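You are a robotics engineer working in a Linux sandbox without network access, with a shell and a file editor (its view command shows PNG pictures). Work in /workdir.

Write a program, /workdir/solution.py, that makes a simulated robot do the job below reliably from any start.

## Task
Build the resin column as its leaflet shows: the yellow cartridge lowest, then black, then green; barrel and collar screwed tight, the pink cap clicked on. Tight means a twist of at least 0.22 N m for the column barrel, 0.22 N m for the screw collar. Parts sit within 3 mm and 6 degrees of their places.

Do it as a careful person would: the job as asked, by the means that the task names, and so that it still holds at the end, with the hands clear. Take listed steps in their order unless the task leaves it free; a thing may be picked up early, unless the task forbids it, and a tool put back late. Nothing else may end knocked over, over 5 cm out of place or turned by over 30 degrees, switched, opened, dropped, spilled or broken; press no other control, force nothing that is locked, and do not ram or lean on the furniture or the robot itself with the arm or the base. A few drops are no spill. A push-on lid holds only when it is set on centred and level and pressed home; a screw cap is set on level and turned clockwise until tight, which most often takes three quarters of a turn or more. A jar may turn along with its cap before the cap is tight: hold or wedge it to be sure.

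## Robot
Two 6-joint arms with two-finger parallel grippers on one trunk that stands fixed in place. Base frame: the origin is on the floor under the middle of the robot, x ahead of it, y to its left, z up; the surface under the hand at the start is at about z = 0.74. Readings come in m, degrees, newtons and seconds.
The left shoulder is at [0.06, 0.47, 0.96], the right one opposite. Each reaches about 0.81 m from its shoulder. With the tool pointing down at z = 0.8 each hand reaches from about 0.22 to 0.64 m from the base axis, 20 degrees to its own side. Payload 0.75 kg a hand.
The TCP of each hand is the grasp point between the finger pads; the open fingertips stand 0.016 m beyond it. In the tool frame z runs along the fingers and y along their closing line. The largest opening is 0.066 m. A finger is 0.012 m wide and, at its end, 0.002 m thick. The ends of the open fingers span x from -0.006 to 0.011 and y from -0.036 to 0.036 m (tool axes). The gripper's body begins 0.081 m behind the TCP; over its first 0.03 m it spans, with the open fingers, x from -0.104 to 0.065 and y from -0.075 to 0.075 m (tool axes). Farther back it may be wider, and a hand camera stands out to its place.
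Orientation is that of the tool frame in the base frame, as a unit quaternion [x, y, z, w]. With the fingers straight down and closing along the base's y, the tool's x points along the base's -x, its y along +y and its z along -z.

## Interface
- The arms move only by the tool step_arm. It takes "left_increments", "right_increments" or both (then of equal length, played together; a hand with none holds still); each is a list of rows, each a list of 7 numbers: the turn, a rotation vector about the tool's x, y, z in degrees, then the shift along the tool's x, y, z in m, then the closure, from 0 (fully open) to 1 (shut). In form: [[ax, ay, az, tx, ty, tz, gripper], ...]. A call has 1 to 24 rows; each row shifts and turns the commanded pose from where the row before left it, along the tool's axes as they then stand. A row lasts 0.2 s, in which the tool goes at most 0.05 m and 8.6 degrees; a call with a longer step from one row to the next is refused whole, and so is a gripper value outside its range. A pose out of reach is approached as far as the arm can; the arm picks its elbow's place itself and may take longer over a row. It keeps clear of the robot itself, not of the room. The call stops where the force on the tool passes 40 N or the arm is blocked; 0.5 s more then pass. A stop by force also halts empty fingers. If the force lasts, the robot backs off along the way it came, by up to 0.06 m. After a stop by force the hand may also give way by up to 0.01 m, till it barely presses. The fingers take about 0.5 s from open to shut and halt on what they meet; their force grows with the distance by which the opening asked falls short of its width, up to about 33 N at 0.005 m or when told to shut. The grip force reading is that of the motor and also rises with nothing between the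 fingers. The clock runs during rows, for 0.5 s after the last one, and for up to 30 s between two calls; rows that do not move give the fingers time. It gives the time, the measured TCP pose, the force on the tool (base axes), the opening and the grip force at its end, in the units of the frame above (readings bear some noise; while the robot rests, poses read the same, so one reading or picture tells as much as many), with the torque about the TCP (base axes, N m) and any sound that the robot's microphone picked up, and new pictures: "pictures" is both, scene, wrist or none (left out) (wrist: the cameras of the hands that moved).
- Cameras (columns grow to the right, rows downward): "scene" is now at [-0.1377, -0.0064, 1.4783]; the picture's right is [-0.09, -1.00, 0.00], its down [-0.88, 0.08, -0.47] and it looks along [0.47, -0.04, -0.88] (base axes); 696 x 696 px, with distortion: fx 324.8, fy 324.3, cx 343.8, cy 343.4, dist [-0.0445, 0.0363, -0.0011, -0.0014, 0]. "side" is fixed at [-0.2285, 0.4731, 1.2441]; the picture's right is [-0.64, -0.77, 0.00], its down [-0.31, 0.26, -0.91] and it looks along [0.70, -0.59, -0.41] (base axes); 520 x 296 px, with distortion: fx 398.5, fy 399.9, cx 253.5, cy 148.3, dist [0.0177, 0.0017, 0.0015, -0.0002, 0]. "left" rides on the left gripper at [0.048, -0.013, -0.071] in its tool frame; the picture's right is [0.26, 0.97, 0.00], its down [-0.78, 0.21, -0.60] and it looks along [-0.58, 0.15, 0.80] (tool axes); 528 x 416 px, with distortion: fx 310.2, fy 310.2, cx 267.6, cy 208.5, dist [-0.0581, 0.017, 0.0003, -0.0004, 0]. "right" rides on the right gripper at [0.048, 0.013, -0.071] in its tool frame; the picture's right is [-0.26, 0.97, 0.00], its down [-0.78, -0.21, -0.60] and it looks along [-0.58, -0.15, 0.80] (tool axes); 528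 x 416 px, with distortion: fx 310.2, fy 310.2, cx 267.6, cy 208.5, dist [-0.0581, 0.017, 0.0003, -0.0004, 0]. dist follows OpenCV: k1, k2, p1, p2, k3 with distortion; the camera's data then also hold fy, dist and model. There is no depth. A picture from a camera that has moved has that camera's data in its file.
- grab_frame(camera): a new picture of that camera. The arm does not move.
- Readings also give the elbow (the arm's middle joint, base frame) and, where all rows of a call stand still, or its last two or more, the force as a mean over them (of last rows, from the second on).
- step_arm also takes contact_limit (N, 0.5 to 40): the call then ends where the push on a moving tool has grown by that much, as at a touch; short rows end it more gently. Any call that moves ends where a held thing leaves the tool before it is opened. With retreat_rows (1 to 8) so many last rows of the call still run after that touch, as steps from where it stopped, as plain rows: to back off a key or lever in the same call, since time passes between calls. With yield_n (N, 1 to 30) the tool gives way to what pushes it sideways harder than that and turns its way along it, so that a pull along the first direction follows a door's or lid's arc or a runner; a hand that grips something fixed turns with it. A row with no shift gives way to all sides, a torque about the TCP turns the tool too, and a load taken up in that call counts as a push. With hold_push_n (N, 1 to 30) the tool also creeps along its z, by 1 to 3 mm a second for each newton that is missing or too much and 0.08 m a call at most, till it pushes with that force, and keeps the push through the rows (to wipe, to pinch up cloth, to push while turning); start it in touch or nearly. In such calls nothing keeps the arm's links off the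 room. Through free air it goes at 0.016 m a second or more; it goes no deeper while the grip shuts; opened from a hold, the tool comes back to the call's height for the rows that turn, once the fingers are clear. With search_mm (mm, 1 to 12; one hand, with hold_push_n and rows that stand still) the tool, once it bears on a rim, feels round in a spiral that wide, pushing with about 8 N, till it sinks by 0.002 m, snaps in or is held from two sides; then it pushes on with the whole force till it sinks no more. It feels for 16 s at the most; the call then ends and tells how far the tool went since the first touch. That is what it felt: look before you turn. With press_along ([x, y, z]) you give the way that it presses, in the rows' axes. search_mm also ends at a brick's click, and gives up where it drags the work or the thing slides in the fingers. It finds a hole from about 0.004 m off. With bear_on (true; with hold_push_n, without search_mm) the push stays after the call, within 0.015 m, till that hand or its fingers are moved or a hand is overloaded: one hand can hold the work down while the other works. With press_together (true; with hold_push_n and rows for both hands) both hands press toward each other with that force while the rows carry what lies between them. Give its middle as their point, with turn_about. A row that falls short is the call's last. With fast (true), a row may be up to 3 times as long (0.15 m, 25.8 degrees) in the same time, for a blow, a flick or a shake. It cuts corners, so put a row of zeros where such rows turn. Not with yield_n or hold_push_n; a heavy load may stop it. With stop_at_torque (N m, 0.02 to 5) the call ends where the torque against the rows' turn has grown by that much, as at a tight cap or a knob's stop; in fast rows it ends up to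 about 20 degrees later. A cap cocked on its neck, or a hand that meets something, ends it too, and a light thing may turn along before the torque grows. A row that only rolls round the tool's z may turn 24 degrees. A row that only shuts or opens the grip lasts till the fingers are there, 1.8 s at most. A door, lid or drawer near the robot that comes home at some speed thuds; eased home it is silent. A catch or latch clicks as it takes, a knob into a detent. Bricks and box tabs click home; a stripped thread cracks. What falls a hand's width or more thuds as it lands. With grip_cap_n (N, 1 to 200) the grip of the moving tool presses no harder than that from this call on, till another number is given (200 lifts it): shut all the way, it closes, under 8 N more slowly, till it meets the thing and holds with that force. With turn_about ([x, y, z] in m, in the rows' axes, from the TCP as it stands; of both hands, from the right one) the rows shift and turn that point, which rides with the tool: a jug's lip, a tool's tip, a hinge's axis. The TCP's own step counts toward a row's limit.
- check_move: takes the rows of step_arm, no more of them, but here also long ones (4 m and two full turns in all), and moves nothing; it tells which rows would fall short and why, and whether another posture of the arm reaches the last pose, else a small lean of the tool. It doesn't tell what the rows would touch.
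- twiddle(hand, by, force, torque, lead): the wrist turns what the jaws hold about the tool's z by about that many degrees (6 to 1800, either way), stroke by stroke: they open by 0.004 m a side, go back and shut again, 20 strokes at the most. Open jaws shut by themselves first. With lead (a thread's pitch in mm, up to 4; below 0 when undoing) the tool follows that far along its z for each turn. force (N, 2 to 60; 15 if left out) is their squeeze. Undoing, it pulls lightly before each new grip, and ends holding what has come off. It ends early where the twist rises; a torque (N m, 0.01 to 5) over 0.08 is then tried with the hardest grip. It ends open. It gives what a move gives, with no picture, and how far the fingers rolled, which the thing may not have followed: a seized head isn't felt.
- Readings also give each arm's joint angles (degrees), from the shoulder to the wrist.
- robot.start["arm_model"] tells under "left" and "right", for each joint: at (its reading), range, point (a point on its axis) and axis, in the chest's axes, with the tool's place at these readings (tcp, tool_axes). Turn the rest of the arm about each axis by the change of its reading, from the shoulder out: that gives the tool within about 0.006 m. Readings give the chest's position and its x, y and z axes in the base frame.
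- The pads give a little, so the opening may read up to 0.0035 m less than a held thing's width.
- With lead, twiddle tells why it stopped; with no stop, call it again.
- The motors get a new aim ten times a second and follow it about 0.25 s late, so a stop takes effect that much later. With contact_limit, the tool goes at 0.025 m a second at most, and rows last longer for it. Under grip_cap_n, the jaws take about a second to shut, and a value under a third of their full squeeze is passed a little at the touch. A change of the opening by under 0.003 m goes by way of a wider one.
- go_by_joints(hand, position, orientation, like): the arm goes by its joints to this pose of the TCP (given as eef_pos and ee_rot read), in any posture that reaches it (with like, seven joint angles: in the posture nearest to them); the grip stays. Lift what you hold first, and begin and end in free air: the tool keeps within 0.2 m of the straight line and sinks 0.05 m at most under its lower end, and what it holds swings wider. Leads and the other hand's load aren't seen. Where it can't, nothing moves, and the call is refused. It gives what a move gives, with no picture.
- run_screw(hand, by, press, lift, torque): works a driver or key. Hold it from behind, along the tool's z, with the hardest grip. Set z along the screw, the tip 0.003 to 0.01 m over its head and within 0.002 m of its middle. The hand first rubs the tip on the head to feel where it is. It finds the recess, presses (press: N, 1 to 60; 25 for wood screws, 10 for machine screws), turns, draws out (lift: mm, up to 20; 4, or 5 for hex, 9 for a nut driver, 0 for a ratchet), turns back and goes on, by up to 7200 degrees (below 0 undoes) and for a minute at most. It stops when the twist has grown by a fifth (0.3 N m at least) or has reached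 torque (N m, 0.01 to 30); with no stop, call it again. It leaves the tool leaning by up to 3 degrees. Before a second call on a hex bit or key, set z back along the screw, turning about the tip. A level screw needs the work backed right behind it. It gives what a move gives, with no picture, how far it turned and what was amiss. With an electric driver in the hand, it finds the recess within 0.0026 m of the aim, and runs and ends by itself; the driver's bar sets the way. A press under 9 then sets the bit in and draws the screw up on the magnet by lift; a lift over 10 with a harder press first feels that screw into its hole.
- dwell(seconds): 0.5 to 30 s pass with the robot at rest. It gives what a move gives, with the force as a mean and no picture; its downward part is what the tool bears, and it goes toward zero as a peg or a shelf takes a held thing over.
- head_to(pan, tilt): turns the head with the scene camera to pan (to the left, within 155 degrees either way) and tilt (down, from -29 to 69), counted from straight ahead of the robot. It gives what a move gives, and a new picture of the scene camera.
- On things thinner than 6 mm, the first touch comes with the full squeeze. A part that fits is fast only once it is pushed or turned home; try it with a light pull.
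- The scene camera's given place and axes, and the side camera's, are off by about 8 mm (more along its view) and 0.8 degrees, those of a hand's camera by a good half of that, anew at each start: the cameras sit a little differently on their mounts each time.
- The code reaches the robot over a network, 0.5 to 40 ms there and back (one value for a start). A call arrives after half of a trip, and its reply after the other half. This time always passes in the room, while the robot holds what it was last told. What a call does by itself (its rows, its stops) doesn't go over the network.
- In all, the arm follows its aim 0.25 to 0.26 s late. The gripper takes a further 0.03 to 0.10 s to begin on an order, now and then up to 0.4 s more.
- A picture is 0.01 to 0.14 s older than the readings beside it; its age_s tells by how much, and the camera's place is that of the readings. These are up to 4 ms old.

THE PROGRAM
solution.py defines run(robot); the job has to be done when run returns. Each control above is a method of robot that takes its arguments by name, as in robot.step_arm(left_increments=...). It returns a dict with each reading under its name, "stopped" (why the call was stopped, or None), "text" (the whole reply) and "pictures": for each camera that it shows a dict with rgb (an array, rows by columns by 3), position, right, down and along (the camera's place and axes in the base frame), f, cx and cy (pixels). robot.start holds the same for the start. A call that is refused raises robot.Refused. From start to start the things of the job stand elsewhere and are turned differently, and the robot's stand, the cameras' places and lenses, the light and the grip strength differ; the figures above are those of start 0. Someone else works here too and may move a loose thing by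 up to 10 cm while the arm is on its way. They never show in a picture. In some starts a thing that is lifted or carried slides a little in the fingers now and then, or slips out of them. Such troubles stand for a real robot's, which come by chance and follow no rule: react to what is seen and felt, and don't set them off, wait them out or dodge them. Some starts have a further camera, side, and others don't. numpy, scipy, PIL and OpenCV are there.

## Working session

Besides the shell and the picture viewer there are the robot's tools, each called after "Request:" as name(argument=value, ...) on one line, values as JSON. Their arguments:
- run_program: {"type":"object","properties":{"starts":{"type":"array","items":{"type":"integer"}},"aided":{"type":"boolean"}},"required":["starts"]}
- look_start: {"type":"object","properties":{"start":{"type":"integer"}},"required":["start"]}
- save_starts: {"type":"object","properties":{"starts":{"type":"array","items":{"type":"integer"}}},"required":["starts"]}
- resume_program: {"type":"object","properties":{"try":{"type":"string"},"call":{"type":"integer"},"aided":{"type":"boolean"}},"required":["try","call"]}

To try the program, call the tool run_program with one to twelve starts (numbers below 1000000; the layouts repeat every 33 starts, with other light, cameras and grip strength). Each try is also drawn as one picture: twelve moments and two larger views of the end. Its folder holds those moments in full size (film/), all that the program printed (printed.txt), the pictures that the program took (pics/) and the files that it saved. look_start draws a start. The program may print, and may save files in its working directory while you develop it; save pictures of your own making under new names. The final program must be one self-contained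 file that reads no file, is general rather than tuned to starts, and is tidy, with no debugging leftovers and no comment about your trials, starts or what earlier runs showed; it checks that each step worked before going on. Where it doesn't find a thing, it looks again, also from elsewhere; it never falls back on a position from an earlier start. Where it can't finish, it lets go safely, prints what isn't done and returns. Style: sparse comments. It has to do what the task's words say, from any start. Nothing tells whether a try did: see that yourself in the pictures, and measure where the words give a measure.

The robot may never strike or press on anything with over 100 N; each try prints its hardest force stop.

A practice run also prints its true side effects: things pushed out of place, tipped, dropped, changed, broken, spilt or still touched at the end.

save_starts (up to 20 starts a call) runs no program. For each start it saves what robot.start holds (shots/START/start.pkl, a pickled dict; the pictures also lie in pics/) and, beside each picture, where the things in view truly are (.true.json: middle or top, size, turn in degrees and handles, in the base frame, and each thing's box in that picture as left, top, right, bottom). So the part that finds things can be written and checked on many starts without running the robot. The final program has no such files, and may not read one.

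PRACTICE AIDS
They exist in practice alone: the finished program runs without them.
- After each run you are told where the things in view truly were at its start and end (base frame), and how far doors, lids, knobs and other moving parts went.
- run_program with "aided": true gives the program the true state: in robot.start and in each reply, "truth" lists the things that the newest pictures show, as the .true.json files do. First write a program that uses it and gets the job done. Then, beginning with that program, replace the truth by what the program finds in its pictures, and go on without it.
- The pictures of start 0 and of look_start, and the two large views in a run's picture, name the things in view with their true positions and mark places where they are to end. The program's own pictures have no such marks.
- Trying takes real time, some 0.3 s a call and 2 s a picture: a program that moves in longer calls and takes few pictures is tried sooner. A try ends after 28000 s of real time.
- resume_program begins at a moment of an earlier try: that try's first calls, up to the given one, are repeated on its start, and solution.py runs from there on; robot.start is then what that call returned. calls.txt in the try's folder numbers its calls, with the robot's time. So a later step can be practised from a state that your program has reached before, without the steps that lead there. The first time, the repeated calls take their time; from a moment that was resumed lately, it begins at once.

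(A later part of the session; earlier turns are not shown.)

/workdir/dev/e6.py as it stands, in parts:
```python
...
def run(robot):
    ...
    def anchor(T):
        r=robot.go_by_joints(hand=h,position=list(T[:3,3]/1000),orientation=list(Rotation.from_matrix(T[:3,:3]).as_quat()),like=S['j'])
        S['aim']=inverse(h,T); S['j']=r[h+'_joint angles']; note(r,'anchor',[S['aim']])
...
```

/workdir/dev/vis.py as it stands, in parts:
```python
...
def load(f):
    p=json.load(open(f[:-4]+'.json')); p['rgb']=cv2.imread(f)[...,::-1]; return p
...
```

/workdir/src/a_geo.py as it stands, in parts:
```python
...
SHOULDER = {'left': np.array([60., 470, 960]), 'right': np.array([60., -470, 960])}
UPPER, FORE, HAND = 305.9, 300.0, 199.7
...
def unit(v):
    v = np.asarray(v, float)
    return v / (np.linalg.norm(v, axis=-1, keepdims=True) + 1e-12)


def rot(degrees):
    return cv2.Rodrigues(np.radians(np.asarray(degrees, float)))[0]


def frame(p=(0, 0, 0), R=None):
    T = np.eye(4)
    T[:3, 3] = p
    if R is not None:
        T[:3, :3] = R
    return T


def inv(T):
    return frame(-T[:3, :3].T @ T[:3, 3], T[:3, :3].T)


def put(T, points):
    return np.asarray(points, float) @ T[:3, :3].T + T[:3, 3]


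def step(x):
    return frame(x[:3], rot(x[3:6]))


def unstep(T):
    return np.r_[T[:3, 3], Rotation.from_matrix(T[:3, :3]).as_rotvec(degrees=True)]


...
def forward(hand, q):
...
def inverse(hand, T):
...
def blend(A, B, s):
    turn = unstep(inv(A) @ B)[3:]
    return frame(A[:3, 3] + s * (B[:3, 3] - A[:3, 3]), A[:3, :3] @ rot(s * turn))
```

View /tmp/a.png

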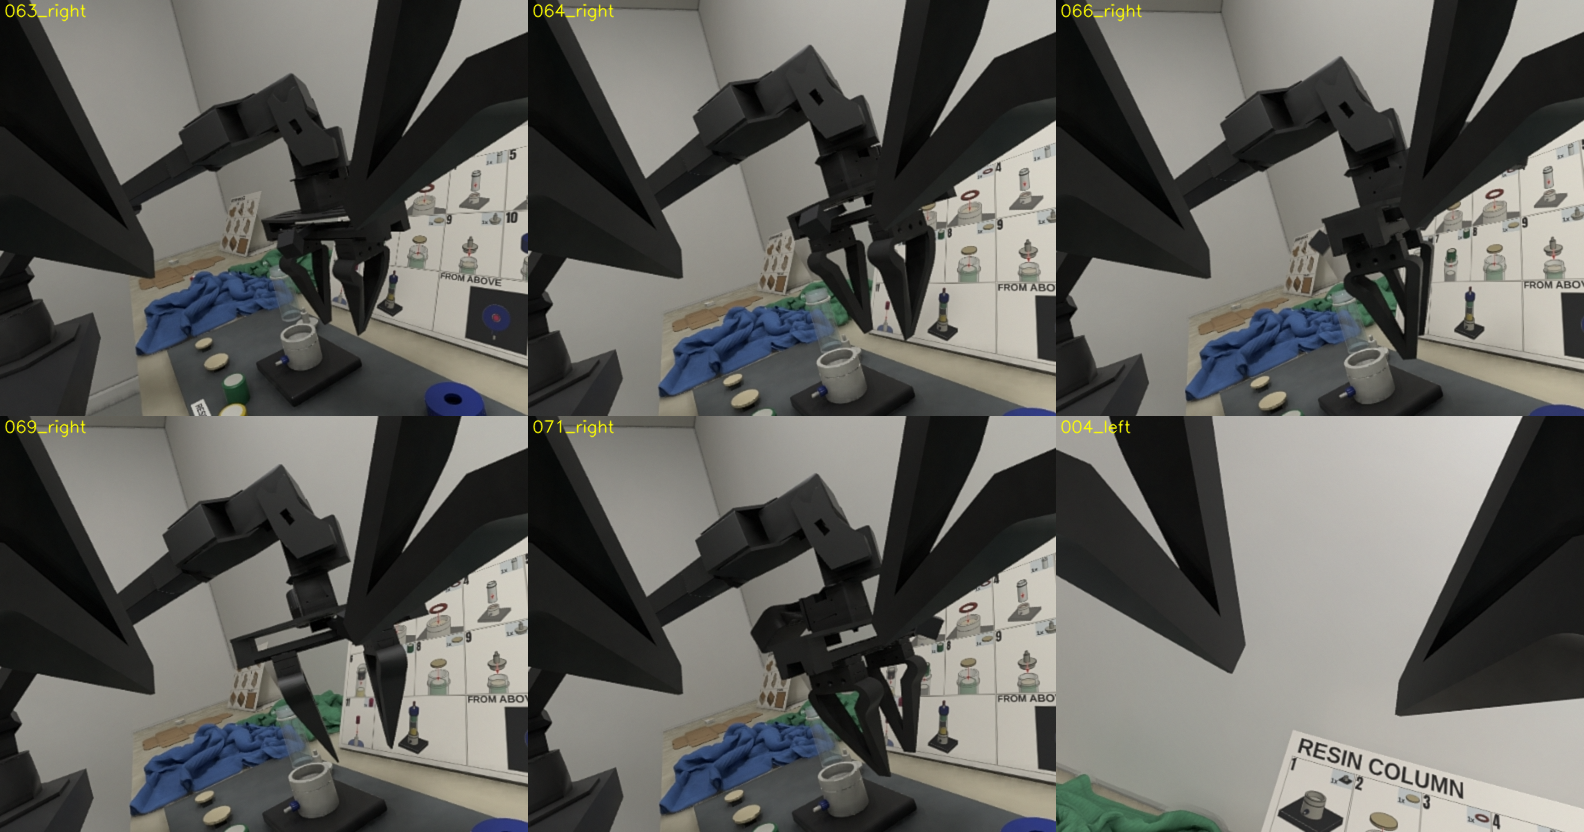

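```bash
cd /workdir; cat > src/b_shapes.py <<'EOF'


def circle(r, z, n):
    a = (np.arange(n) + .5) * 2 * np.pi / n
    return np.c_[r * np.cos(a), r * np.sin(a), np.full(n, z)], np.c_[-np.sin(a), np.cos(a), np.zeros(n)]


def line(a, b, n):
    a, b = np.array(a, float), np.array(b, float)
    return a + (np.arange(n)[:, None] + .5) / n * (b - a), np.tile(unit(b - a), (n, 1))


def joined(pieces):
    return [np.concatenate(column) for column in zip(*pieces)]


class Shape:
    """A turned part on the origin, axis up: tubes are (bore, radius, bottom, top), rings are visible edges."""

    def __init__(self, tubes, rings, walls=(), clear=False):
        self.tubes, self.rings, self.walls, self.clear = tubes, rings, walls, clear
        self.radius = max(t[1] for t in tubes)
        self.height = max(t[3] for t in tubes)
        self.edges = joined([circle(r, z, int(np.clip(3 * r, 20, 60))) for r, z in rings])

    def hides(self, points, eye, skin=.35):
        hidden = np.zeros(len(points), bool)
        d = eye - points
        dz = np.where(abs(d[:, 2]) < 1e-6, 1e-6, d[:, 2])
        a = (d[:, :2] ** 2).sum(1) + 1e-9
        b = (points[:, :2] * d[:, :2]).sum(1)
        c = (points[:, :2] ** 2).sum(1)
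        for bore, radius, bottom, top in self.tubes[self.clear:]:
            ends = (np.array([[bottom + skin], [top - skin]]) - points[:, 2]) / dz
            t0, t1 = np.maximum(ends.min(0), 0), np.minimum(ends.max(0), 1)
            t = np.stack([np.minimum(np.maximum(-b / a, t0), t1), t0, t1])
            r2 = a * t * t + 2 * b * t + c
            inside = r2.max(0) > ((bore + skin) ** 2 if bore else -1)
            hidden |= (t1 > t0) & (r2[0] < (radius - skin) ** 2) & inside
        return hidden

    def outline(self, eye):
        pieces = [self.edges]
        for r, bottom, top in self.walls:
            spread = np.arccos(r / max(r, np.hypot(eye[0], eye[1])))
            for a in np.arctan2(eye[1], eye[0]) + np.array([-spread, spread]):
                x, y = r * np.cos(a), r * np.sin(a)
                pieces.append(line([x, y, bottom], [x, y, top], int(np.clip((top - bottom) / 2.5, 3, 24))))
        points, tangents = joined(pieces)
        seen = ~self.hides(points, eye)
        return points[seen], tangents[seen]


class Foot(Shape):
    def outline(self, eye):
        pieces = [Shape.outline(self, eye)]
        for quarter in range(4):
            R = rot([0, 0, 90 * quarter])
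            e = eye @ R
            if e[0] < PLATE - 5:
                x, z = PLATE - FILLET, PLATE_TOP - FILLET
                d = unit([e[0] - x, 0, e[2] - z])
                points, tangents = line([x, 5 - x, z], [x, x - 5, z], 16)
                points = (points + FILLET * np.array([d[2], 0, -d[0]])) @ R.T
                seen = ~self.hides(points, eye)
                pieces.append((points[seen], tangents[seen] @ R.T))
        return joined(pieces)


class Fingers:
    """Both fingers in the tool frame."""

    def __init__(self, opening):
        self.gap = opening / 2

    def outline(self, eye):
        pieces = []
        for side in (-1, 1):
            far = [[-1.65 - .354 * d, side * (self.gap + .097 * d), TIP - d] for d in (2, 45)]
            near = [[8.18 + .202 * d, side * (self.gap + 1.8 + .433 * d), TIP - d] for d in (2, 32)]
            end = [[x, side * self.gap, TIP] for x in (0, 6.7)]
            pieces += [line(*far, 25), line(*near, 25), line(*end, 8)]
        return joined(pieces)

    def hides(self, points, eye, margin=1.5):
        hidden = np.zeros(len(points), bool)
        for side in (-1, 1):
            normals = np.array([[0, 0, 1], [-1, 0, .354], [1, 0, .202], [0, -side, -.097], [0, side, .433]])
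            limits = np.array([0, 1.65, 8.18, -self.gap, self.gap + 1.8]) + margin
            room = limits - (points - [0, 0, TIP]) @ normals.T
            rate = (eye - points) @ normals.T
            t = room / np.where(abs(rate) < 1e-9, 1e-9, rate)
            hidden |= np.where(rate < 0, t, 0).max(1).clip(0) < np.where(rate >= 0, t, 1).min(1).clip(None, 1)
        return hidden


TIP = 16.65
PLATE, PLATE_TOP, FILLET = 55, 16, 3
RIM, SOCKET = 58, 46

FOOT = Foot([(20.45, 24.5, SOCKET, RIM), (20.45, 25, SOCKET, RIM - .5), (0, 25, 0, SOCKET)],
            [(20.45, RIM), (25, RIM - .5), (25, PLATE_TOP)], [(25, 24, 56)])


def disc(radius, height, bore=0):
    rings = [(radius, height), (radius, 0)] + ([(bore, height), (bore, 0)] if bore else [])
    return Shape([(bore, radius, 0, height)], rings)


CARTRIDGE = Shape([(0, 16, 0, 29), (0, 13, 29, 30)], [(16, 29), (13, 30), (16, 1)], [(16, 3, 27)])
SHAPES = {
    'large frit': disc(20, 4),
    'seal ring': disc(20, 3, 12),
    'column barrel': Shape([(17, 20, 0, 106), (20, 23, 90, 93)], [(20, 106), (17, 106), (23, 93), (23, 90), (20, 0)],
                           [(20, 5, 85)], clear=True),
    'yellow cartridge': CARTRIDGE,
    'black cartridge': CARTRIDGE,
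    'green cartridge': CARTRIDGE,
    'small frit': disc(16, 4),
    'column head': Shape([(0, 16, 0, 10), (0, 20, 10, 13), (0, 6.35, 13, 34), (0, 3, 34, 42)],
                         [(20, 13), (20, 10), (16, 0), (6.35, 34), (6.35, 13)], [(6.35, 15, 32)]),
    'screw collar': Shape([(7.5, 25, 16, 20), (20.5, 25, 0, 16)], [(25, 20), (7.5, 20), (25, 0)], [(25, 2, 18)]),
    'luer cap': Shape([(0, 6.5, 0, 16)], [(6.5, 16), (6.5, 0)], [(6.5, 2, 14)]),
}
EOF
cat > src/c_vision.py <<'EOF'


class Picture:
    def __init__(self, data, arm=None):
        self.rgb = np.ascontiguousarray(data['rgb'], np.float32)
        self.focal = np.array([data['f'], data.get('fy', data['f'])])
        self.centre = np.array([data['cx'], data['cy']])
        self.dist = np.array(data.get('dist', [0] * 5), float)
        self.size = np.array(self.rgb.shape[1::-1])
        axes = np.array([data['right'], data['down'], data['along']], float).T
        self.given = frame(1000 * np.array(data['position']), Rotation.from_matrix(axes).as_matrix())
        self.arm = arm
        if arm:
            self.q, self.fingers = arm.q.copy(), Fingers(arm.opening)
            self.load = arm.held and (arm.held.shape, arm.grasp.copy())

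    @property
    def pose(self):
        return self.arm.true(self.q) @ self.arm.mount if self.arm else self.given

    def pixels(self, points):
        """Pixels of points in the camera's frame, and which of them lie in the picture."""
        xy = points[..., :2] / np.maximum(points[..., 2:], 1)
        x, y = xy[..., 0], xy[..., 1]
        k1, k2, p1, p2, k3 = self.dist
        r2 = x * x + y * y
        k = 1 + r2 * (k1 + r2 * (k2 + r2 * k3))
        bent = np.stack([x * k + 2 * p1 * x * y + p2 * (r2 + 2 * x * x),
                         y * k + 2 * p2 * x * y + p1 * (r2 + 2 * y * y)], -1)
        uv = bent * self.focal + self.centre
        return uv, (points[..., 2] > 15) & (r2 < 3) & ((uv > 3) & (uv < self.size - 4)).all(-1)

    def sample(self, uv, image=None):
        uv = uv.astype(np.float32)
        return cv2.remap(self.rgb if image is None else image, uv[..., 0], uv[..., 1], cv2.INTER_LINEAR,
                         borderMode=cv2.BORDER_REPLICATE)

    def screened(self, points, shape=None):
        """Which points of the camera's frame lie behind the fingers or behind what they hold."""
        if not self.arm or isinstance(shape, Fingers):
            return np.zeros(len(points), bool)
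        hidden = self.fingers.hides(put(self.arm.mount, points), self.arm.mount[:3, 3])
        if self.load and self.load[0] is not shape:
            back = inv(self.load[1]) @ self.arm.mount
            hidden |= self.load[0].hides(put(back, points), back[:3, 3], -1.5)
        return hidden

    def trace(self, shape, C, others=()):
        """The outline of a shape whose pose in the camera's frame is C: points, pixels and normals."""
        points, tangents = shape.outline(inv(C)[:3, 3])
        seen = put(C, points)
        uv, ok = self.pixels(seen)
        ok &= ~self.screened(seen, shape)
        for other, T in others:
            back = inv(T) @ self.pose
            ok &= ~other.hides(put(back, seen), back[:3, 3], -.5)
        along = unit(self.pixels(put(C, points + .1 * tangents))[0] - uv)
        return points[ok], uv[ok], along[ok, ::-1] * [-1, 1]

    def edges(self, uv, normals, span):
        """Offset and strength of the best colour edge across each outline point."""
        k = np.arange(-span - 1.5, span + 1.6, .5)
        comb = uv[:, None] + k[:, None] * normals[:, None]
        aside = (normals[:, ::-1] * [-1, 1])[:, None]
        strip = sum(self.sample(comb + s * aside) for s in (-1.2, 0, 1.2)) / 3
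        slope = (strip[:, 4:] - strip[:, :-4] + strip[:, 3:-1] - strip[:, 1:-3]) / 2
        g, k = np.sqrt((slope ** 2).mean(2)), k[3:-3]
        peak = (g[:, 1:-1] >= g[:, :-2]) & (g[:, 1:-1] > g[:, 2:])
        merit = peak * np.sqrt(g[:, 1:-1]) * np.exp(-(k / span) ** 2)
        i, rows = merit.argmax(1), np.arange(len(uv))
        a, b, c = g[rows, i], g[rows, i + 1], g[rows, i + 2]
        return k[i] + (.25 * (a - c) / np.minimum(a - 2 * b + c, -1e-6)).clip(-.5, .5), b * (merit.max(1) > 0)

    def evidence(self, shape, C, span, others=()):
        """Normal equations for a small step of the shape in its own frame, and each edge's agreement."""
        points, uv, normals = self.trace(shape, C, others)
        if len(points) < 6:
            return np.zeros((6, 6)), np.zeros(6), np.zeros(0)
        offset, strength = self.edges(uv, normals, span)
        seen = put(C, points)
        across = normals * self.focal / seen[:, 2:]
        pull = np.c_[across, -(across * seen[:, :2]).sum(1) / seen[:, 2]] @ C[:3, :3]
        J = np.c_[pull, np.radians(np.cross(points, pull))]
        sure = np.clip(strength / 10, 0, 1)
        weight = sure ** 2 / (1 + (4 * offset / span) ** 2) / max(1, span / 2) ** 2
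        return J.T @ (weight[:, None] * J), J.T @ (weight * offset), sure * np.exp(-(offset / 1.5) ** 2)

    def shift(self, shape, C, reach, others=()):
        """C moved across the view to where its outline best meets edges, within reach pixels."""
        _, uv, normals = self.trace(shape, C, others)
        if len(uv) < 6:
            return C
        if not hasattr(self, 'slopes'):
            soft = cv2.GaussianBlur(self.rgb, (0, 0), 1.3)
            gx, gy = cv2.Sobel(soft, -1, 1, 0) / 8, cv2.Sobel(soft, -1, 0, 1) / 8
            self.slopes = np.stack([(gx * gx).mean(2), (gx * gy).mean(2), (gy * gy).mean(2)])
            self.slopes /= self.slopes[0] + self.slopes[2] + 4
        padded = np.pad(self.slopes, ((0, 0), (reach, reach), (reach, reach)))
        n = 2 * reach + 1
        score = np.zeros((n, n))
        for (x, y), (a, b) in zip(uv.round().astype(int), normals):
            xx, xy, yy = padded[:, y:y + n, x:x + n]
            score += (a * a - .3) * xx + 2 * a * b * xy + (b * b - .3) * yy
        best = np.array(np.unravel_index(score.argmax(), score.shape))[::-1] - reach
        depth = put(C, [0, 0, getattr(shape, 'height', 0) / 2])[2]
        return frame(np.r_[best / self.focal * depth, 0]) @ C


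def fit(shape, views, T, spread, spans=(6, 3, 2), others=(), prior=None):
    """Fits a pose to the edges in views, each (picture, camera pose); spread is the prior's, in the shape's frame."""
    prior = T if prior is None else prior
    stiffness = np.diag(1 / np.asarray(spread, float) ** 2)
    for span in np.repeat(spans, 2):
        H, g, agreement = stiffness.copy(), stiffness @ unstep(inv(T) @ prior), []
        for picture, camera in views:
            h, b, a = picture.evidence(shape, inv(camera) @ T, span, others)
            H, g = H + h, g + b
            agreement += list(a)
        T = T @ step(np.linalg.solve(H, g))
    return T, sum(agreement) / (len(agreement) + 5)
EOF
cat > src/d_arm.py <<'EOF'


MOUNT = {'left': [48, -13, -71, -31.2, -23.96, 72.36], 'right': [48, 13, -71, -25.68, -33.37, 100.8]}
MAX_STRETCH = 594
FRICTION = np.array([.13, .7, .33, .15, .17, .12])  # degrees by which a sliding joint trails its aim
CREEP_LEAD = np.array([.13, .6, .27])               # leads at which the big joints only creep
CREEP_TIME = np.array([4., 28, 10])
FULL_OPENING = 66.


def sag(q):
    forearm = np.cos(np.radians(q[1] + q[2] - 90))
    hand = np.cos(np.radians(q[1] + q[2] - 90 + q[4] * np.cos(np.radians(q[3]))))
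    return np.array([0, .43 * np.sin(np.radians(q[1])) + .8 * forearm + .2 * hand,
                     .42 * forearm + .3 * hand, 0, .15 * hand, 0])


class Arm:
    """One arm. q are its joints as read; the true tool and camera follow from the calibrated offsets."""

    def __init__(self, robot, name):
        self.robot, self.name = robot, name
        self.errors = np.zeros(12)
        self.held = self.grasp = self.aim = None
        self.closure = 0.
        self.calibrated = False
        self.take(robot.start)

    @property
    def mount(self):
        return step(MOUNT[self.name]) @ step(self.errors[6:])

    @property
    def pose(self):
        return self.true(self.q)

    def true(self, q):
        return forward(self.name, q + self.errors[:6])

    def joints(self, T):
        return inverse(self.name, T) - self.errors[:6]

    def take(self, reply):
        self.reply = reply
        axes = Rotation.from_quat(reply[self.name + '_ee_rot']).as_matrix()
        self.q = inverse(self.name, frame(1000 * np.array(reply[self.name + '_eef_pos']), axes))
        self.opening = 1000 * reply[self.name + '_opening']

    def anchor(self):
        """Gives the arm an absolute aim, so that the steps that follow can be counted from it."""
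        self.aim = self.q - sag(self.q)
        T = forward(self.name, self.aim)
        self.take(self.robot.go_by_joints(
            hand=self.name, position=(T[:3, 3] / 1000).tolist(),
            orientation=Rotation.from_matrix(T[:3, :3]).as_quat().tolist(),
            like=self.reply[self.name + '_joint angles']))

    def play(self, targets, look=False, **options):
        """Aims the joints at each target in turn, with the sag allowed for; may return a picture."""
        rows, A = [], forward(self.name, self.aim)
        for q in targets:
            self.aim = q - sag(q)
            B = forward(self.name, self.aim)
            size = np.linalg.norm(unstep(inv(A) @ B).reshape(2, 3), axis=1)
            for left in range(int(max(size / [48, 8.3])) + 1, 0, -1):
                x = unstep(inv(A) @ blend(A, B, 1 / left))
                rows.append([*x[3:].tolist(), *(x[:3] / 1000).tolist(), self.closure])
                A = A @ step(x)
        for i in range(0, len(rows), 24):
            pictures = 'wrist' if look and i + 24 >= len(rows) else 'none'
            self.take(self.robot.step_arm(**{self.name + '_increments': rows[i:i + 24]}, pictures=pictures, **options))
            if self.reply['stopped']:
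                self.aim = self.q - sag(self.q)
                return None
        return Picture(self.reply['pictures'][self.name], self) if look else None

    def follow(self, poses, look=False, **options):
        """Goes through the poses, one a row, leading each joint by its friction."""
        path = np.array([self.q] + [self.joints(T) for T in poses])
        lead, targets = np.zeros(6), []
        for q, change in zip(path[1:], np.diff(path, axis=0)):
            lead = np.where(abs(change) > .02, np.sign(change) * FRICTION, lead)
            targets += [q - change + .8 * lead] * (not targets) + [q + lead]
        return self.play(targets + targets[-1:] + [path[-1]], look, **options)

    def go(self, *waypoints, speed=120, look=False, **options):
        poses, A = [], self.pose
        for B in waypoints:
            size = np.linalg.norm(unstep(inv(A) @ B).reshape(2, 3), axis=1)
            n = int(max(size[0], 4 * size[1]) / speed * 5) + 2
            poses += [self.within(blend(A, B, s * (.5 + s * (1.5 - s)))) for s in np.arange(1, n + 1) / n]
            A = B
        return self.follow(poses, look, **options)

    def within(self, T):
        w = T[:3, 3] - HAND * T[:3, 2] - SHOULDER[self.name]
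        excess = np.linalg.norm(w) - MAX_STRETCH - 4
        return frame(-max(excess, 0) * unit(w * [1, 1, 0])) @ T

    def creep(self, point, goal, level=.2, height=.5):
        """Brings a point of the tool frame to the goal by letting the big joints creep."""
        for _ in range(8):
            here = put(self.pose, point)
            miss = goal - here
            if np.hypot(miss[0], miss[1]) < level and abs(miss[2]) < height:
                return True
            J = np.array([put(self.true(self.q + d), point) - here for d in np.eye(6)[:3] / 100]).T * 100
            turn = np.linalg.solve(J, miss)
            if abs(miss[2]) > height + 2.5 or np.hypot(miss[0], miss[1]) > 3:
                self.follow([frame(miss) @ self.pose])
                continue
            rate = CREEP_LEAD / CREEP_TIME
            seconds = np.clip(max(abs(turn) / rate * [1, abs(miss[2]) > height, 1]), 1, 4.4)
            turn[1] = np.clip(turn[1], -rate[1] * seconds, rate[1] * seconds)
            turn[::2] = np.linalg.solve(J[:2, ::2], miss[:2] - J[:2, 1] * turn[1])
            turn = np.r_[np.clip(turn, -rate * seconds, rate * seconds), 0, 0, 0]
            lead = turn * np.r_[CREEP_TIME, 0, 0, 0] / seconds
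            n = int(round(seconds * 5))
            self.play([self.q + lead + turn * k / n for k in range(n)] + [self.q + turn])
        return False

    def look(self):
        return self.play([self.q], look=True)

    def open(self, opening=FULL_OPENING, look=False):
        self.closure = float(np.clip(1 - opening / FULL_OPENING, 0, 1))
        return self.play([self.q] * 3, look)

    def shut(self, force, look=False):
        self.closure = 1.
        return self.play([self.q] * 5, look, grip_cap_n=force)
EOF
cat > src/e_calib.py <<'EOF'


ERROR_SPREAD = np.array([1, .7, .7, 2, 1, 1.5, 3, 3, 7, .5, .5, .5])
VIEW_NOISE = np.diag([.15, .15, .15, .08, .08, .08]) ** 2


class Calibration:
    """Joint offsets, camera mounts and the foot's pose, from all sightings of the foot and the fingers."""

    def __init__(self, arms, foot):
        self.arms, self.guess = arms, foot
        self.place = np.zeros(4)
        self.sightings = []

    @property
    def foot(self):
        return self.guess @ step([*self.place[:3], 0, 0, self.place[3]])

    def expected(self, arm, q):
        return inv(arm.mount) if q is None else inv(arm.true(q) @ arm.mount) @ self.foot

    def add(self, picture, shape, reach=0, others=()):
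        """Adds a sighting of the foot (or of the fingers); tells whether the shape was there."""
        q = None if isinstance(shape, Fingers) else picture.q
        C = self.expected(picture.arm, q)
        if reach:
            C = picture.shift(shape, C, reach, others)
        spread = [4, 4, 4, 1.5, 1.5, 1.5] if reach else [1, 1, 1, .5, .5, .5]
        spans = (24, 12, 6, 3, 2) if q is None else (10, 5, 3, 2) if reach else (4, 2)
        C, agreement = fit(shape, [(picture, np.eye(4))], C, spread, spans, others)
        H, g, edges = picture.evidence(shape, C, 2, others)
        if agreement < .5 or edges.sum() < 30:
            return False
        soften = np.linalg.inv(np.eye(6) + H @ VIEW_NOISE)
        self.sightings.append((picture.arm, q, C, soften @ H, soften @ g))
        self.solve()
        return True

    def solve(self):
        def assign(x):
            self.place = x[24:]
            for i, arm in enumerate(self.arms):
                arm.errors = x[12 * i:12 * i + 12]

        def misfits(x):
            assign(x)
            return np.array([unstep(inv(C) @ self.expected(arm, q)) for arm, q, C, _, _ in self.sightings])

        x = np.concatenate([arm.errors for arm in self.arms] + [self.place])
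        stiffness = 1 / np.r_[ERROR_SPREAD, ERROR_SPREAD, 20, 20, 8, 3] ** 2
        for _ in range(2):
            now = misfits(x)
            slopes = np.stack([(misfits(x + d) - now) * 100 for d in np.eye(len(x)) / 100], -1)
            H, g = np.diag(stiffness), -stiffness * x
            for (_, _, _, h, b), J, e in zip(self.sightings, slopes, now):
                H, g = H + J.T @ h @ J, g + J.T @ (b - h @ e)
            x = x + np.linalg.solve(H, g)
        assign(x)
EOF
cat > dev/off.py <<'EOF'
import pickle,glob,json,sys,time
for _f in sorted(glob.glob('/workdir/src/[a-y]_*.py')): exec(compile(open(_f).read(),_f,'exec'))
np.set_printoptions(precision=2,suppress=True,linewidth=200)
class Fake:
    def __init__(s,start): s.start=start
def overlay(pic,items,sc=2,im=None):
    if im is None: im=cv2.resize(pic.rgb[...,::-1].astype(np.uint8),None,fx=sc,fy=sc,interpolation=cv2.INTER_CUBIC)
    for shape,C in items:
        for u in pic.trace(shape,C)[1]: cv2.circle(im,tuple(np.round(((u+.5)*sc-.5)*16).astype(int)),14,(255,0,255),-1,cv2.LINE_AA,4)
    return im
def sheet(ims,cols,f='/tmp/a.png'):
    H=max(i.shape[0] for i in ims);W=max(i.shape[1] for i in ims)
    M=np.zeros((H*((len(ims)+cols-1)//cols),W*cols,3),np.uint8)
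    for k,i in enumerate(ims): M[k//cols*H:k//cols*H+i.shape[0],k%cols*W:k%cols*W+i.shape[1]]=i
    cv2.imwrite(f,M)
EOF
cat > dev/t2.py <<'EOF'
exec(open('/workdir/dev/off.py').read())
for run in sys.argv[1:]:
    L=pickle.load(open(f'/workdir/runs/{run}/log.pkl','rb'))
    tr={t['name']:t for r in L for t in r.get('truth') or []}['column foot']
    arms=[Arm(Fake(L[0]),h) for h in SHOULDER]; a=arms[0]
    F=frame([tr['centre'][0]*1000+6,tr['centre'][1]*1000-5,749]); cal=Calibration(arms,F)
    P=[]
    for r in L:
        if 'left' in (r.get('pictures') or {}) and r['tag']=='left': a.take(r); P.append(Picture(r['pictures']['left'],a))
    t=time.time(); print(cal.add(P[0],P[0].fingers,30),a.errors)
    for i,p in enumerate(P[1:18]):
        e0=cal.expected(a,p.q); ok=cal.add(p,FOOT,50 if len(cal.sightings)<5 else 12)
        print(i,ok,unstep(inv(e0)@cal.expected(a,p.q)),a.errors[:6],a.errors[6:])
    print(time.time()-t,cal.foot[:3,3],cal.place)
sheet([overlay(p,[(FOOT,cal.expected(a,p.q)),(p.fingers,inv(a.mount))],1.4) for p in P[1:13:3]],2)
EOF
python dev/t2.py 008_start9
```

```text
True [ 0.    0.    0.    0.    0.    0.   -0.63  0.03  8.07  0.01  0.26  0.15]
0 True [-7.77  9.3  -4.46 -0.34  2.58  1.23] [-0.17 -0.31 -0.4   1.99 -1.    0.48] [-0.64 -0.03  8.08 -0.03  0.27  0.14]
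1 True [-1.45  0.38  1.14 -0.    0.23 -0.24] [-0.15 -0.24 -0.01  2.18 -1.62  0.43] [-0.65 -0.04  8.07 -0.05  0.27  0.14]
2 True [-1.59 -2.1  -0.85 -0.64  0.39 -0.37] [-0.29 -0.62  0.08  2.79 -1.07 -1.29] [-0.94 -0.19  8.1  -0.15  0.45  0.17]
3 True [ 0.33 -0.18 -0.26 -0.18 -0.17 -0.13] [-0.27 -0.33  0.16  2.81 -1.22 -1.24] [-0.95 -0.16  8.1  -0.13  0.46  0.17]
4 True [ 0.51  0.59  0.59  0.   -0.04  0.04] [-0.28 -0.31  0.3   3.18 -1.15 -1.61] [-0.46 -0.27  7.92 -0.22  0.17  0.1 ]
5 True [ 0.44  0.43  0.09  0.05 -0.07  0.08] [-0.29 -0.37  0.31  3.24 -1.   -1.62] [-0.37 -0.37  7.99 -0.31  0.09  0.06]
6 True [ 0.11  0.24  0.    0.07 -0.01  0.02] [-0.29 -0.31  0.34  3.19 -1.02 -1.58] [-0.44 -0.47  8.06 -0.41  0.13  0.06]
7 True [-0.14 -0.71  0.09 -0.16 -0.01 -0.11] [-0.27 -0.29  0.19  3.29 -0.97 -1.63] [-0.29 -0.33  7.87 -0.3  -0.02  0.03]
8 True [-0.01 -0.11 -0.1  -0.03  0.02  0.14] [-0.29 -0.3   0.17  3.29 -0.93 -1.66] [-0.37 -0.37  7.86 -0.28  0.01  0.04]
9 True [ 0.39  0.12  0.03  0.01 -0.08  0.12] [-0.29 -0.23  0.08  3.24 -0.93 -1.6 ] [-0.37 -0.38  7.83 -0.23  0.06  0.06]
10 True [ 0.06  0.27 -0.05  0.11 -0.01  0.02] [-0.3  -0.28  0.03  3.25 -0.92 -1.71] [-0.34 -0.23  7.78 -0.15  0.05  0.07]
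11 True [ 0.2   0.05 -0.04 -0.06 -0.05  0.  ] [-0.3  -0.2   0.04  3.27 -0.97 -1.66] [-0.37 -0.22  7.76 -0.14  0.06  0.07]
12 True [-0.25  0.15 -0.11 -0.    0.04 -0.  ] [-0.3  -0.3   0.12  3.3  -0.96 -1.67] [-0.36 -0.29  7.7  -0.14  0.03  0.06]
13 True [-0.21 -0.3   0.02 -0.08  0.02 -0.03] [-0.29 -0.22  0.11  3.31 -0.98 -1.69] [-0.44 -0.27  7.63 -0.19  0.01  0.05]
14 True [-0.11  0.07 -0.03  0.03  0.03 -0.  ] [-0.3  -0.23  0.11  3.31 -0.98 -1.75] [-0.45 -0.31  7.64 -0.2   0.05  0.06]
15 True [ 0.21  0.08 -0.    0.04 -0.07  0.05] [-0.31 -0.29  0.14  3.29 -0.97 -1.86] [-0.48 -0.28  7.69 -0.16  0.09  0.07]
16 True [-0.03  0.02  0.04  0.    0.01  0.01] [-0.32 -0.29  0.12  3.3  -0.95 -1.87] [-0.47 -0.29  7.69 -0.17  0.09  0.07]
3.1886208057403564 [478.48 127.03 750.29] [ 2.48 12.03  1.29  0.54]
```

```bash
cd /workdir; python - <<'EOF'
import json,numpy as np
rows=[]
for s in range(33):
    T={}
    for c in ['scene','side','left','right']:
        try: t=json.load(open(f'shots/{s}/pics/000_{c}.true.json'))
        except: continue
        for th in t['things']: T.setdefault(th['name'],[]); T[th['name']]+=[th] if th not in T[th['name']] else []
    f=np.array(T['column foot'][0]['centre'])*[1,1,0]
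    l=T['resin column leaflet'][0]
    if s==0: print(l,T['column kit board'][0],T['column foot'][0],T['column head'][0],T['screw collar'][0],T['luer cap'][0],sep='\n')
    o=' '.join(str(np.round((np.array(t['centre'])-f)*1000).astype(int))+str(np.round(np.array(t['size'])*1000).astype(int))+'%d'%(t['foot_top_z'][1]*1000) for k in('folded scrub top','blue scrub top') for t in T.get(k,[])[:1])
    if s%3==0: print(s,f[:2],np.round((np.array(l['centre'])-f)*1000),l['yaw'],l['size'],l['tilt'],o)
    rows.append([(l['centre'][0]-f[0])*1000,l['yaw'],T['column foot'][0]['foot_top_z'][0]*1000])
print(np.min(rows,0),np.max(rows,0))
EOF
```

```text
{'name': 'resin column leaflet', 'centre': [0.722, 0.002, 0.873], 'size': [0.42, 0.193, 0.265], 'yaw': -84.0, 'tilt': 0, 'foot_top_z': [0.74, 1.005], 'box': [221, 120, 384, 254]}
{'name': 'column kit board', 'centre': [0.44, -0.03, 0.749], 'size': [0.54, 0.27, 0.018], 'yaw': -90.0, 'tilt': 0, 'foot_top_z': [0.74, 0.758], 'box': [230, 249, 436, 340]}
{'name': 'column foot', 'centre': [0.47, -0.03, 0.777], 'size': [0.11, 0.11, 0.058], 'yaw': -90.0, 'tilt': 0, 'foot_top_z': [0.748, 0.806], 'box': [309, 261, 351, 297]}
{'name': 'column head', 'centre': [0.329, -0.019, 0.769], 'size': [0.04, 0.04, 0.042], 'yaw': 37.0, 'tilt': 0, 'foot_top_z': [0.748, 0.79], 'box': [322, 313, 337, 328]}
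{'name': 'screw collar', 'centre': [0.51, -0.186, 0.758], 'size': [0.051, 0.051, 0.02], 'yaw': -84.0, 'tilt': 0, 'foot_top_z': [0.748, 0.768], 'box': [373, 256, 391, 274]}
{'name': 'luer cap', 'centre': [0.328, -0.081, 0.756], 'size': [0.013, 0.013, 0.016], 'yaw': -19.0, 'tilt': 0, 'foot_top_z': [0.748, 0.764], 'box': [350, 317, 355, 323]}Traceback (most recent call last):
  File "<stdin>", line 12, in <module>
  File "<stdin>", line 12, in <genexpr>
KeyError: 'size'
```

```bash
cd /workdir; python - <<'EOF'
import json,numpy as np
rows=[]
for s in range(33):
    T={}
    for c in ['scene','side','left','right']:
        try: t=json.load(open(f'shots/{s}/pics/000_{c}.true.json'))
        except: continue
        for th in t['things']: T.setdefault(th['name'],[]); T[th['name']]+=[th] if th not in T[th['name']] else []
    f=np.array(T['column foot'][0]['centre'])*[1,1,0]
    l=T['resin column leaflet'][0]
    o=' '.join(str(np.round((np.array(t['centre'])-f)*1000).astype(int))+str(np.round(np.array(t.get('size',[0]))*1000).astype(int)) for k in('folded scrub top','blue scrub top') for t in T.get(k,[])[:1])
    if s%4==0: print(s,f[:2],np.round((np.array(l['centre'])-f)*1000),l['yaw'],l['size'],o)
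    rows.append([(l['centre'][0]-f[0])*1000,(l['centre'][1]-f[1])*1000,l['yaw'],T['column foot'][0]['foot_top_z'][0]*1000])
print(np.min(rows,0),np.max(rows,0),sorted(np.round(np.array(rows)[:,0]).tolist()))
EOF
```

```text
0 [ 0.47 -0.03] [252.  32. 873.] -84.0 [0.42, 0.193, 0.265] [  0 465 758][0]Traceback (most recent call last):
  File "<stdin>", line 10, in <module>
KeyError: 'resin column leaflet'
```

```bash
cd /workdir; python - <<'EOF'
import json,numpy as np
rows=[]
for s in range(33):
    T={}
    for c in ['scene','side','left','right']:
        try: t=json.load(open(f'shots/{s}/pics/000_{c}.true.json'))
        except: continue
        for th in t['things']: T.setdefault(th['name'],[]); T[th['name']]+=[th] if th not in T[th['name']] else []
    f=np.array(T['column foot'][0]['centre'])*[1,1,0]
    if 'resin column leaflet' not in T: print(s,'none'); continue
    l=T['resin column leaflet'][0]
    o=' '.join(str(np.round((np.array(t['centre'])-f)*1000).astype(int))+str(np.round(np.array(t.get('size',[0]))*1000).astype(int)) for k in('folded scrub top','blue scrub top') for t in T.get(k,[])[:1])
    if s%4==0: print(s,f[:2],np.round((np.array(l['centre'])-f)*1000),l['yaw'],l['size'],o)
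    rows.append([(l['centre'][0]-f[0])*1000,(l['centre'][1]-f[1])*1000,l['yaw'],T['column foot'][0]['foot_top_z'][0]*1000])
print(np.min(rows,0),np.max(rows,0),sorted(np.round(np.array(rows)[:,0]).tolist()))
EOF
```

```text
0 [ 0.47 -0.03] [252.  32. 873.] -84.0 [0.42, 0.193, 0.265] [  0 465 758][0]
1 none
3 none
4 [ 0.47 -0.03] [238.   5. 873.] -91.0 [0.42, 0.193, 0.265] [ -11 -444  769][286 372  20]
6 none
7 none
8 none
11 none
12 none
13 none
15 none
16 none
17 none
20 [ 0.47 -0.03] [251.   4. 873.] -89.0 [0.42, 0.193, 0.265] [ -11 -444  769][286 372  20]
21 none
24 [ 0.47 -0.03] [251.   7. 873.] -95.0 [0.42, 0.193, 0.265] [ -11 -444  769][286 372  20] [  0 465 758][0]
25 none
26 none
28 none
29 none
31 none
32 none
[231. -39. -95. 748.] [274.  36. -80. 748.] [231.0, 238.0, 241.0, 243.0, 246.0, 251.0, 251.0, 252.0, 262.0, 262.0, 263.0, 263.0, 266.0, 266.0, 274.0]
```

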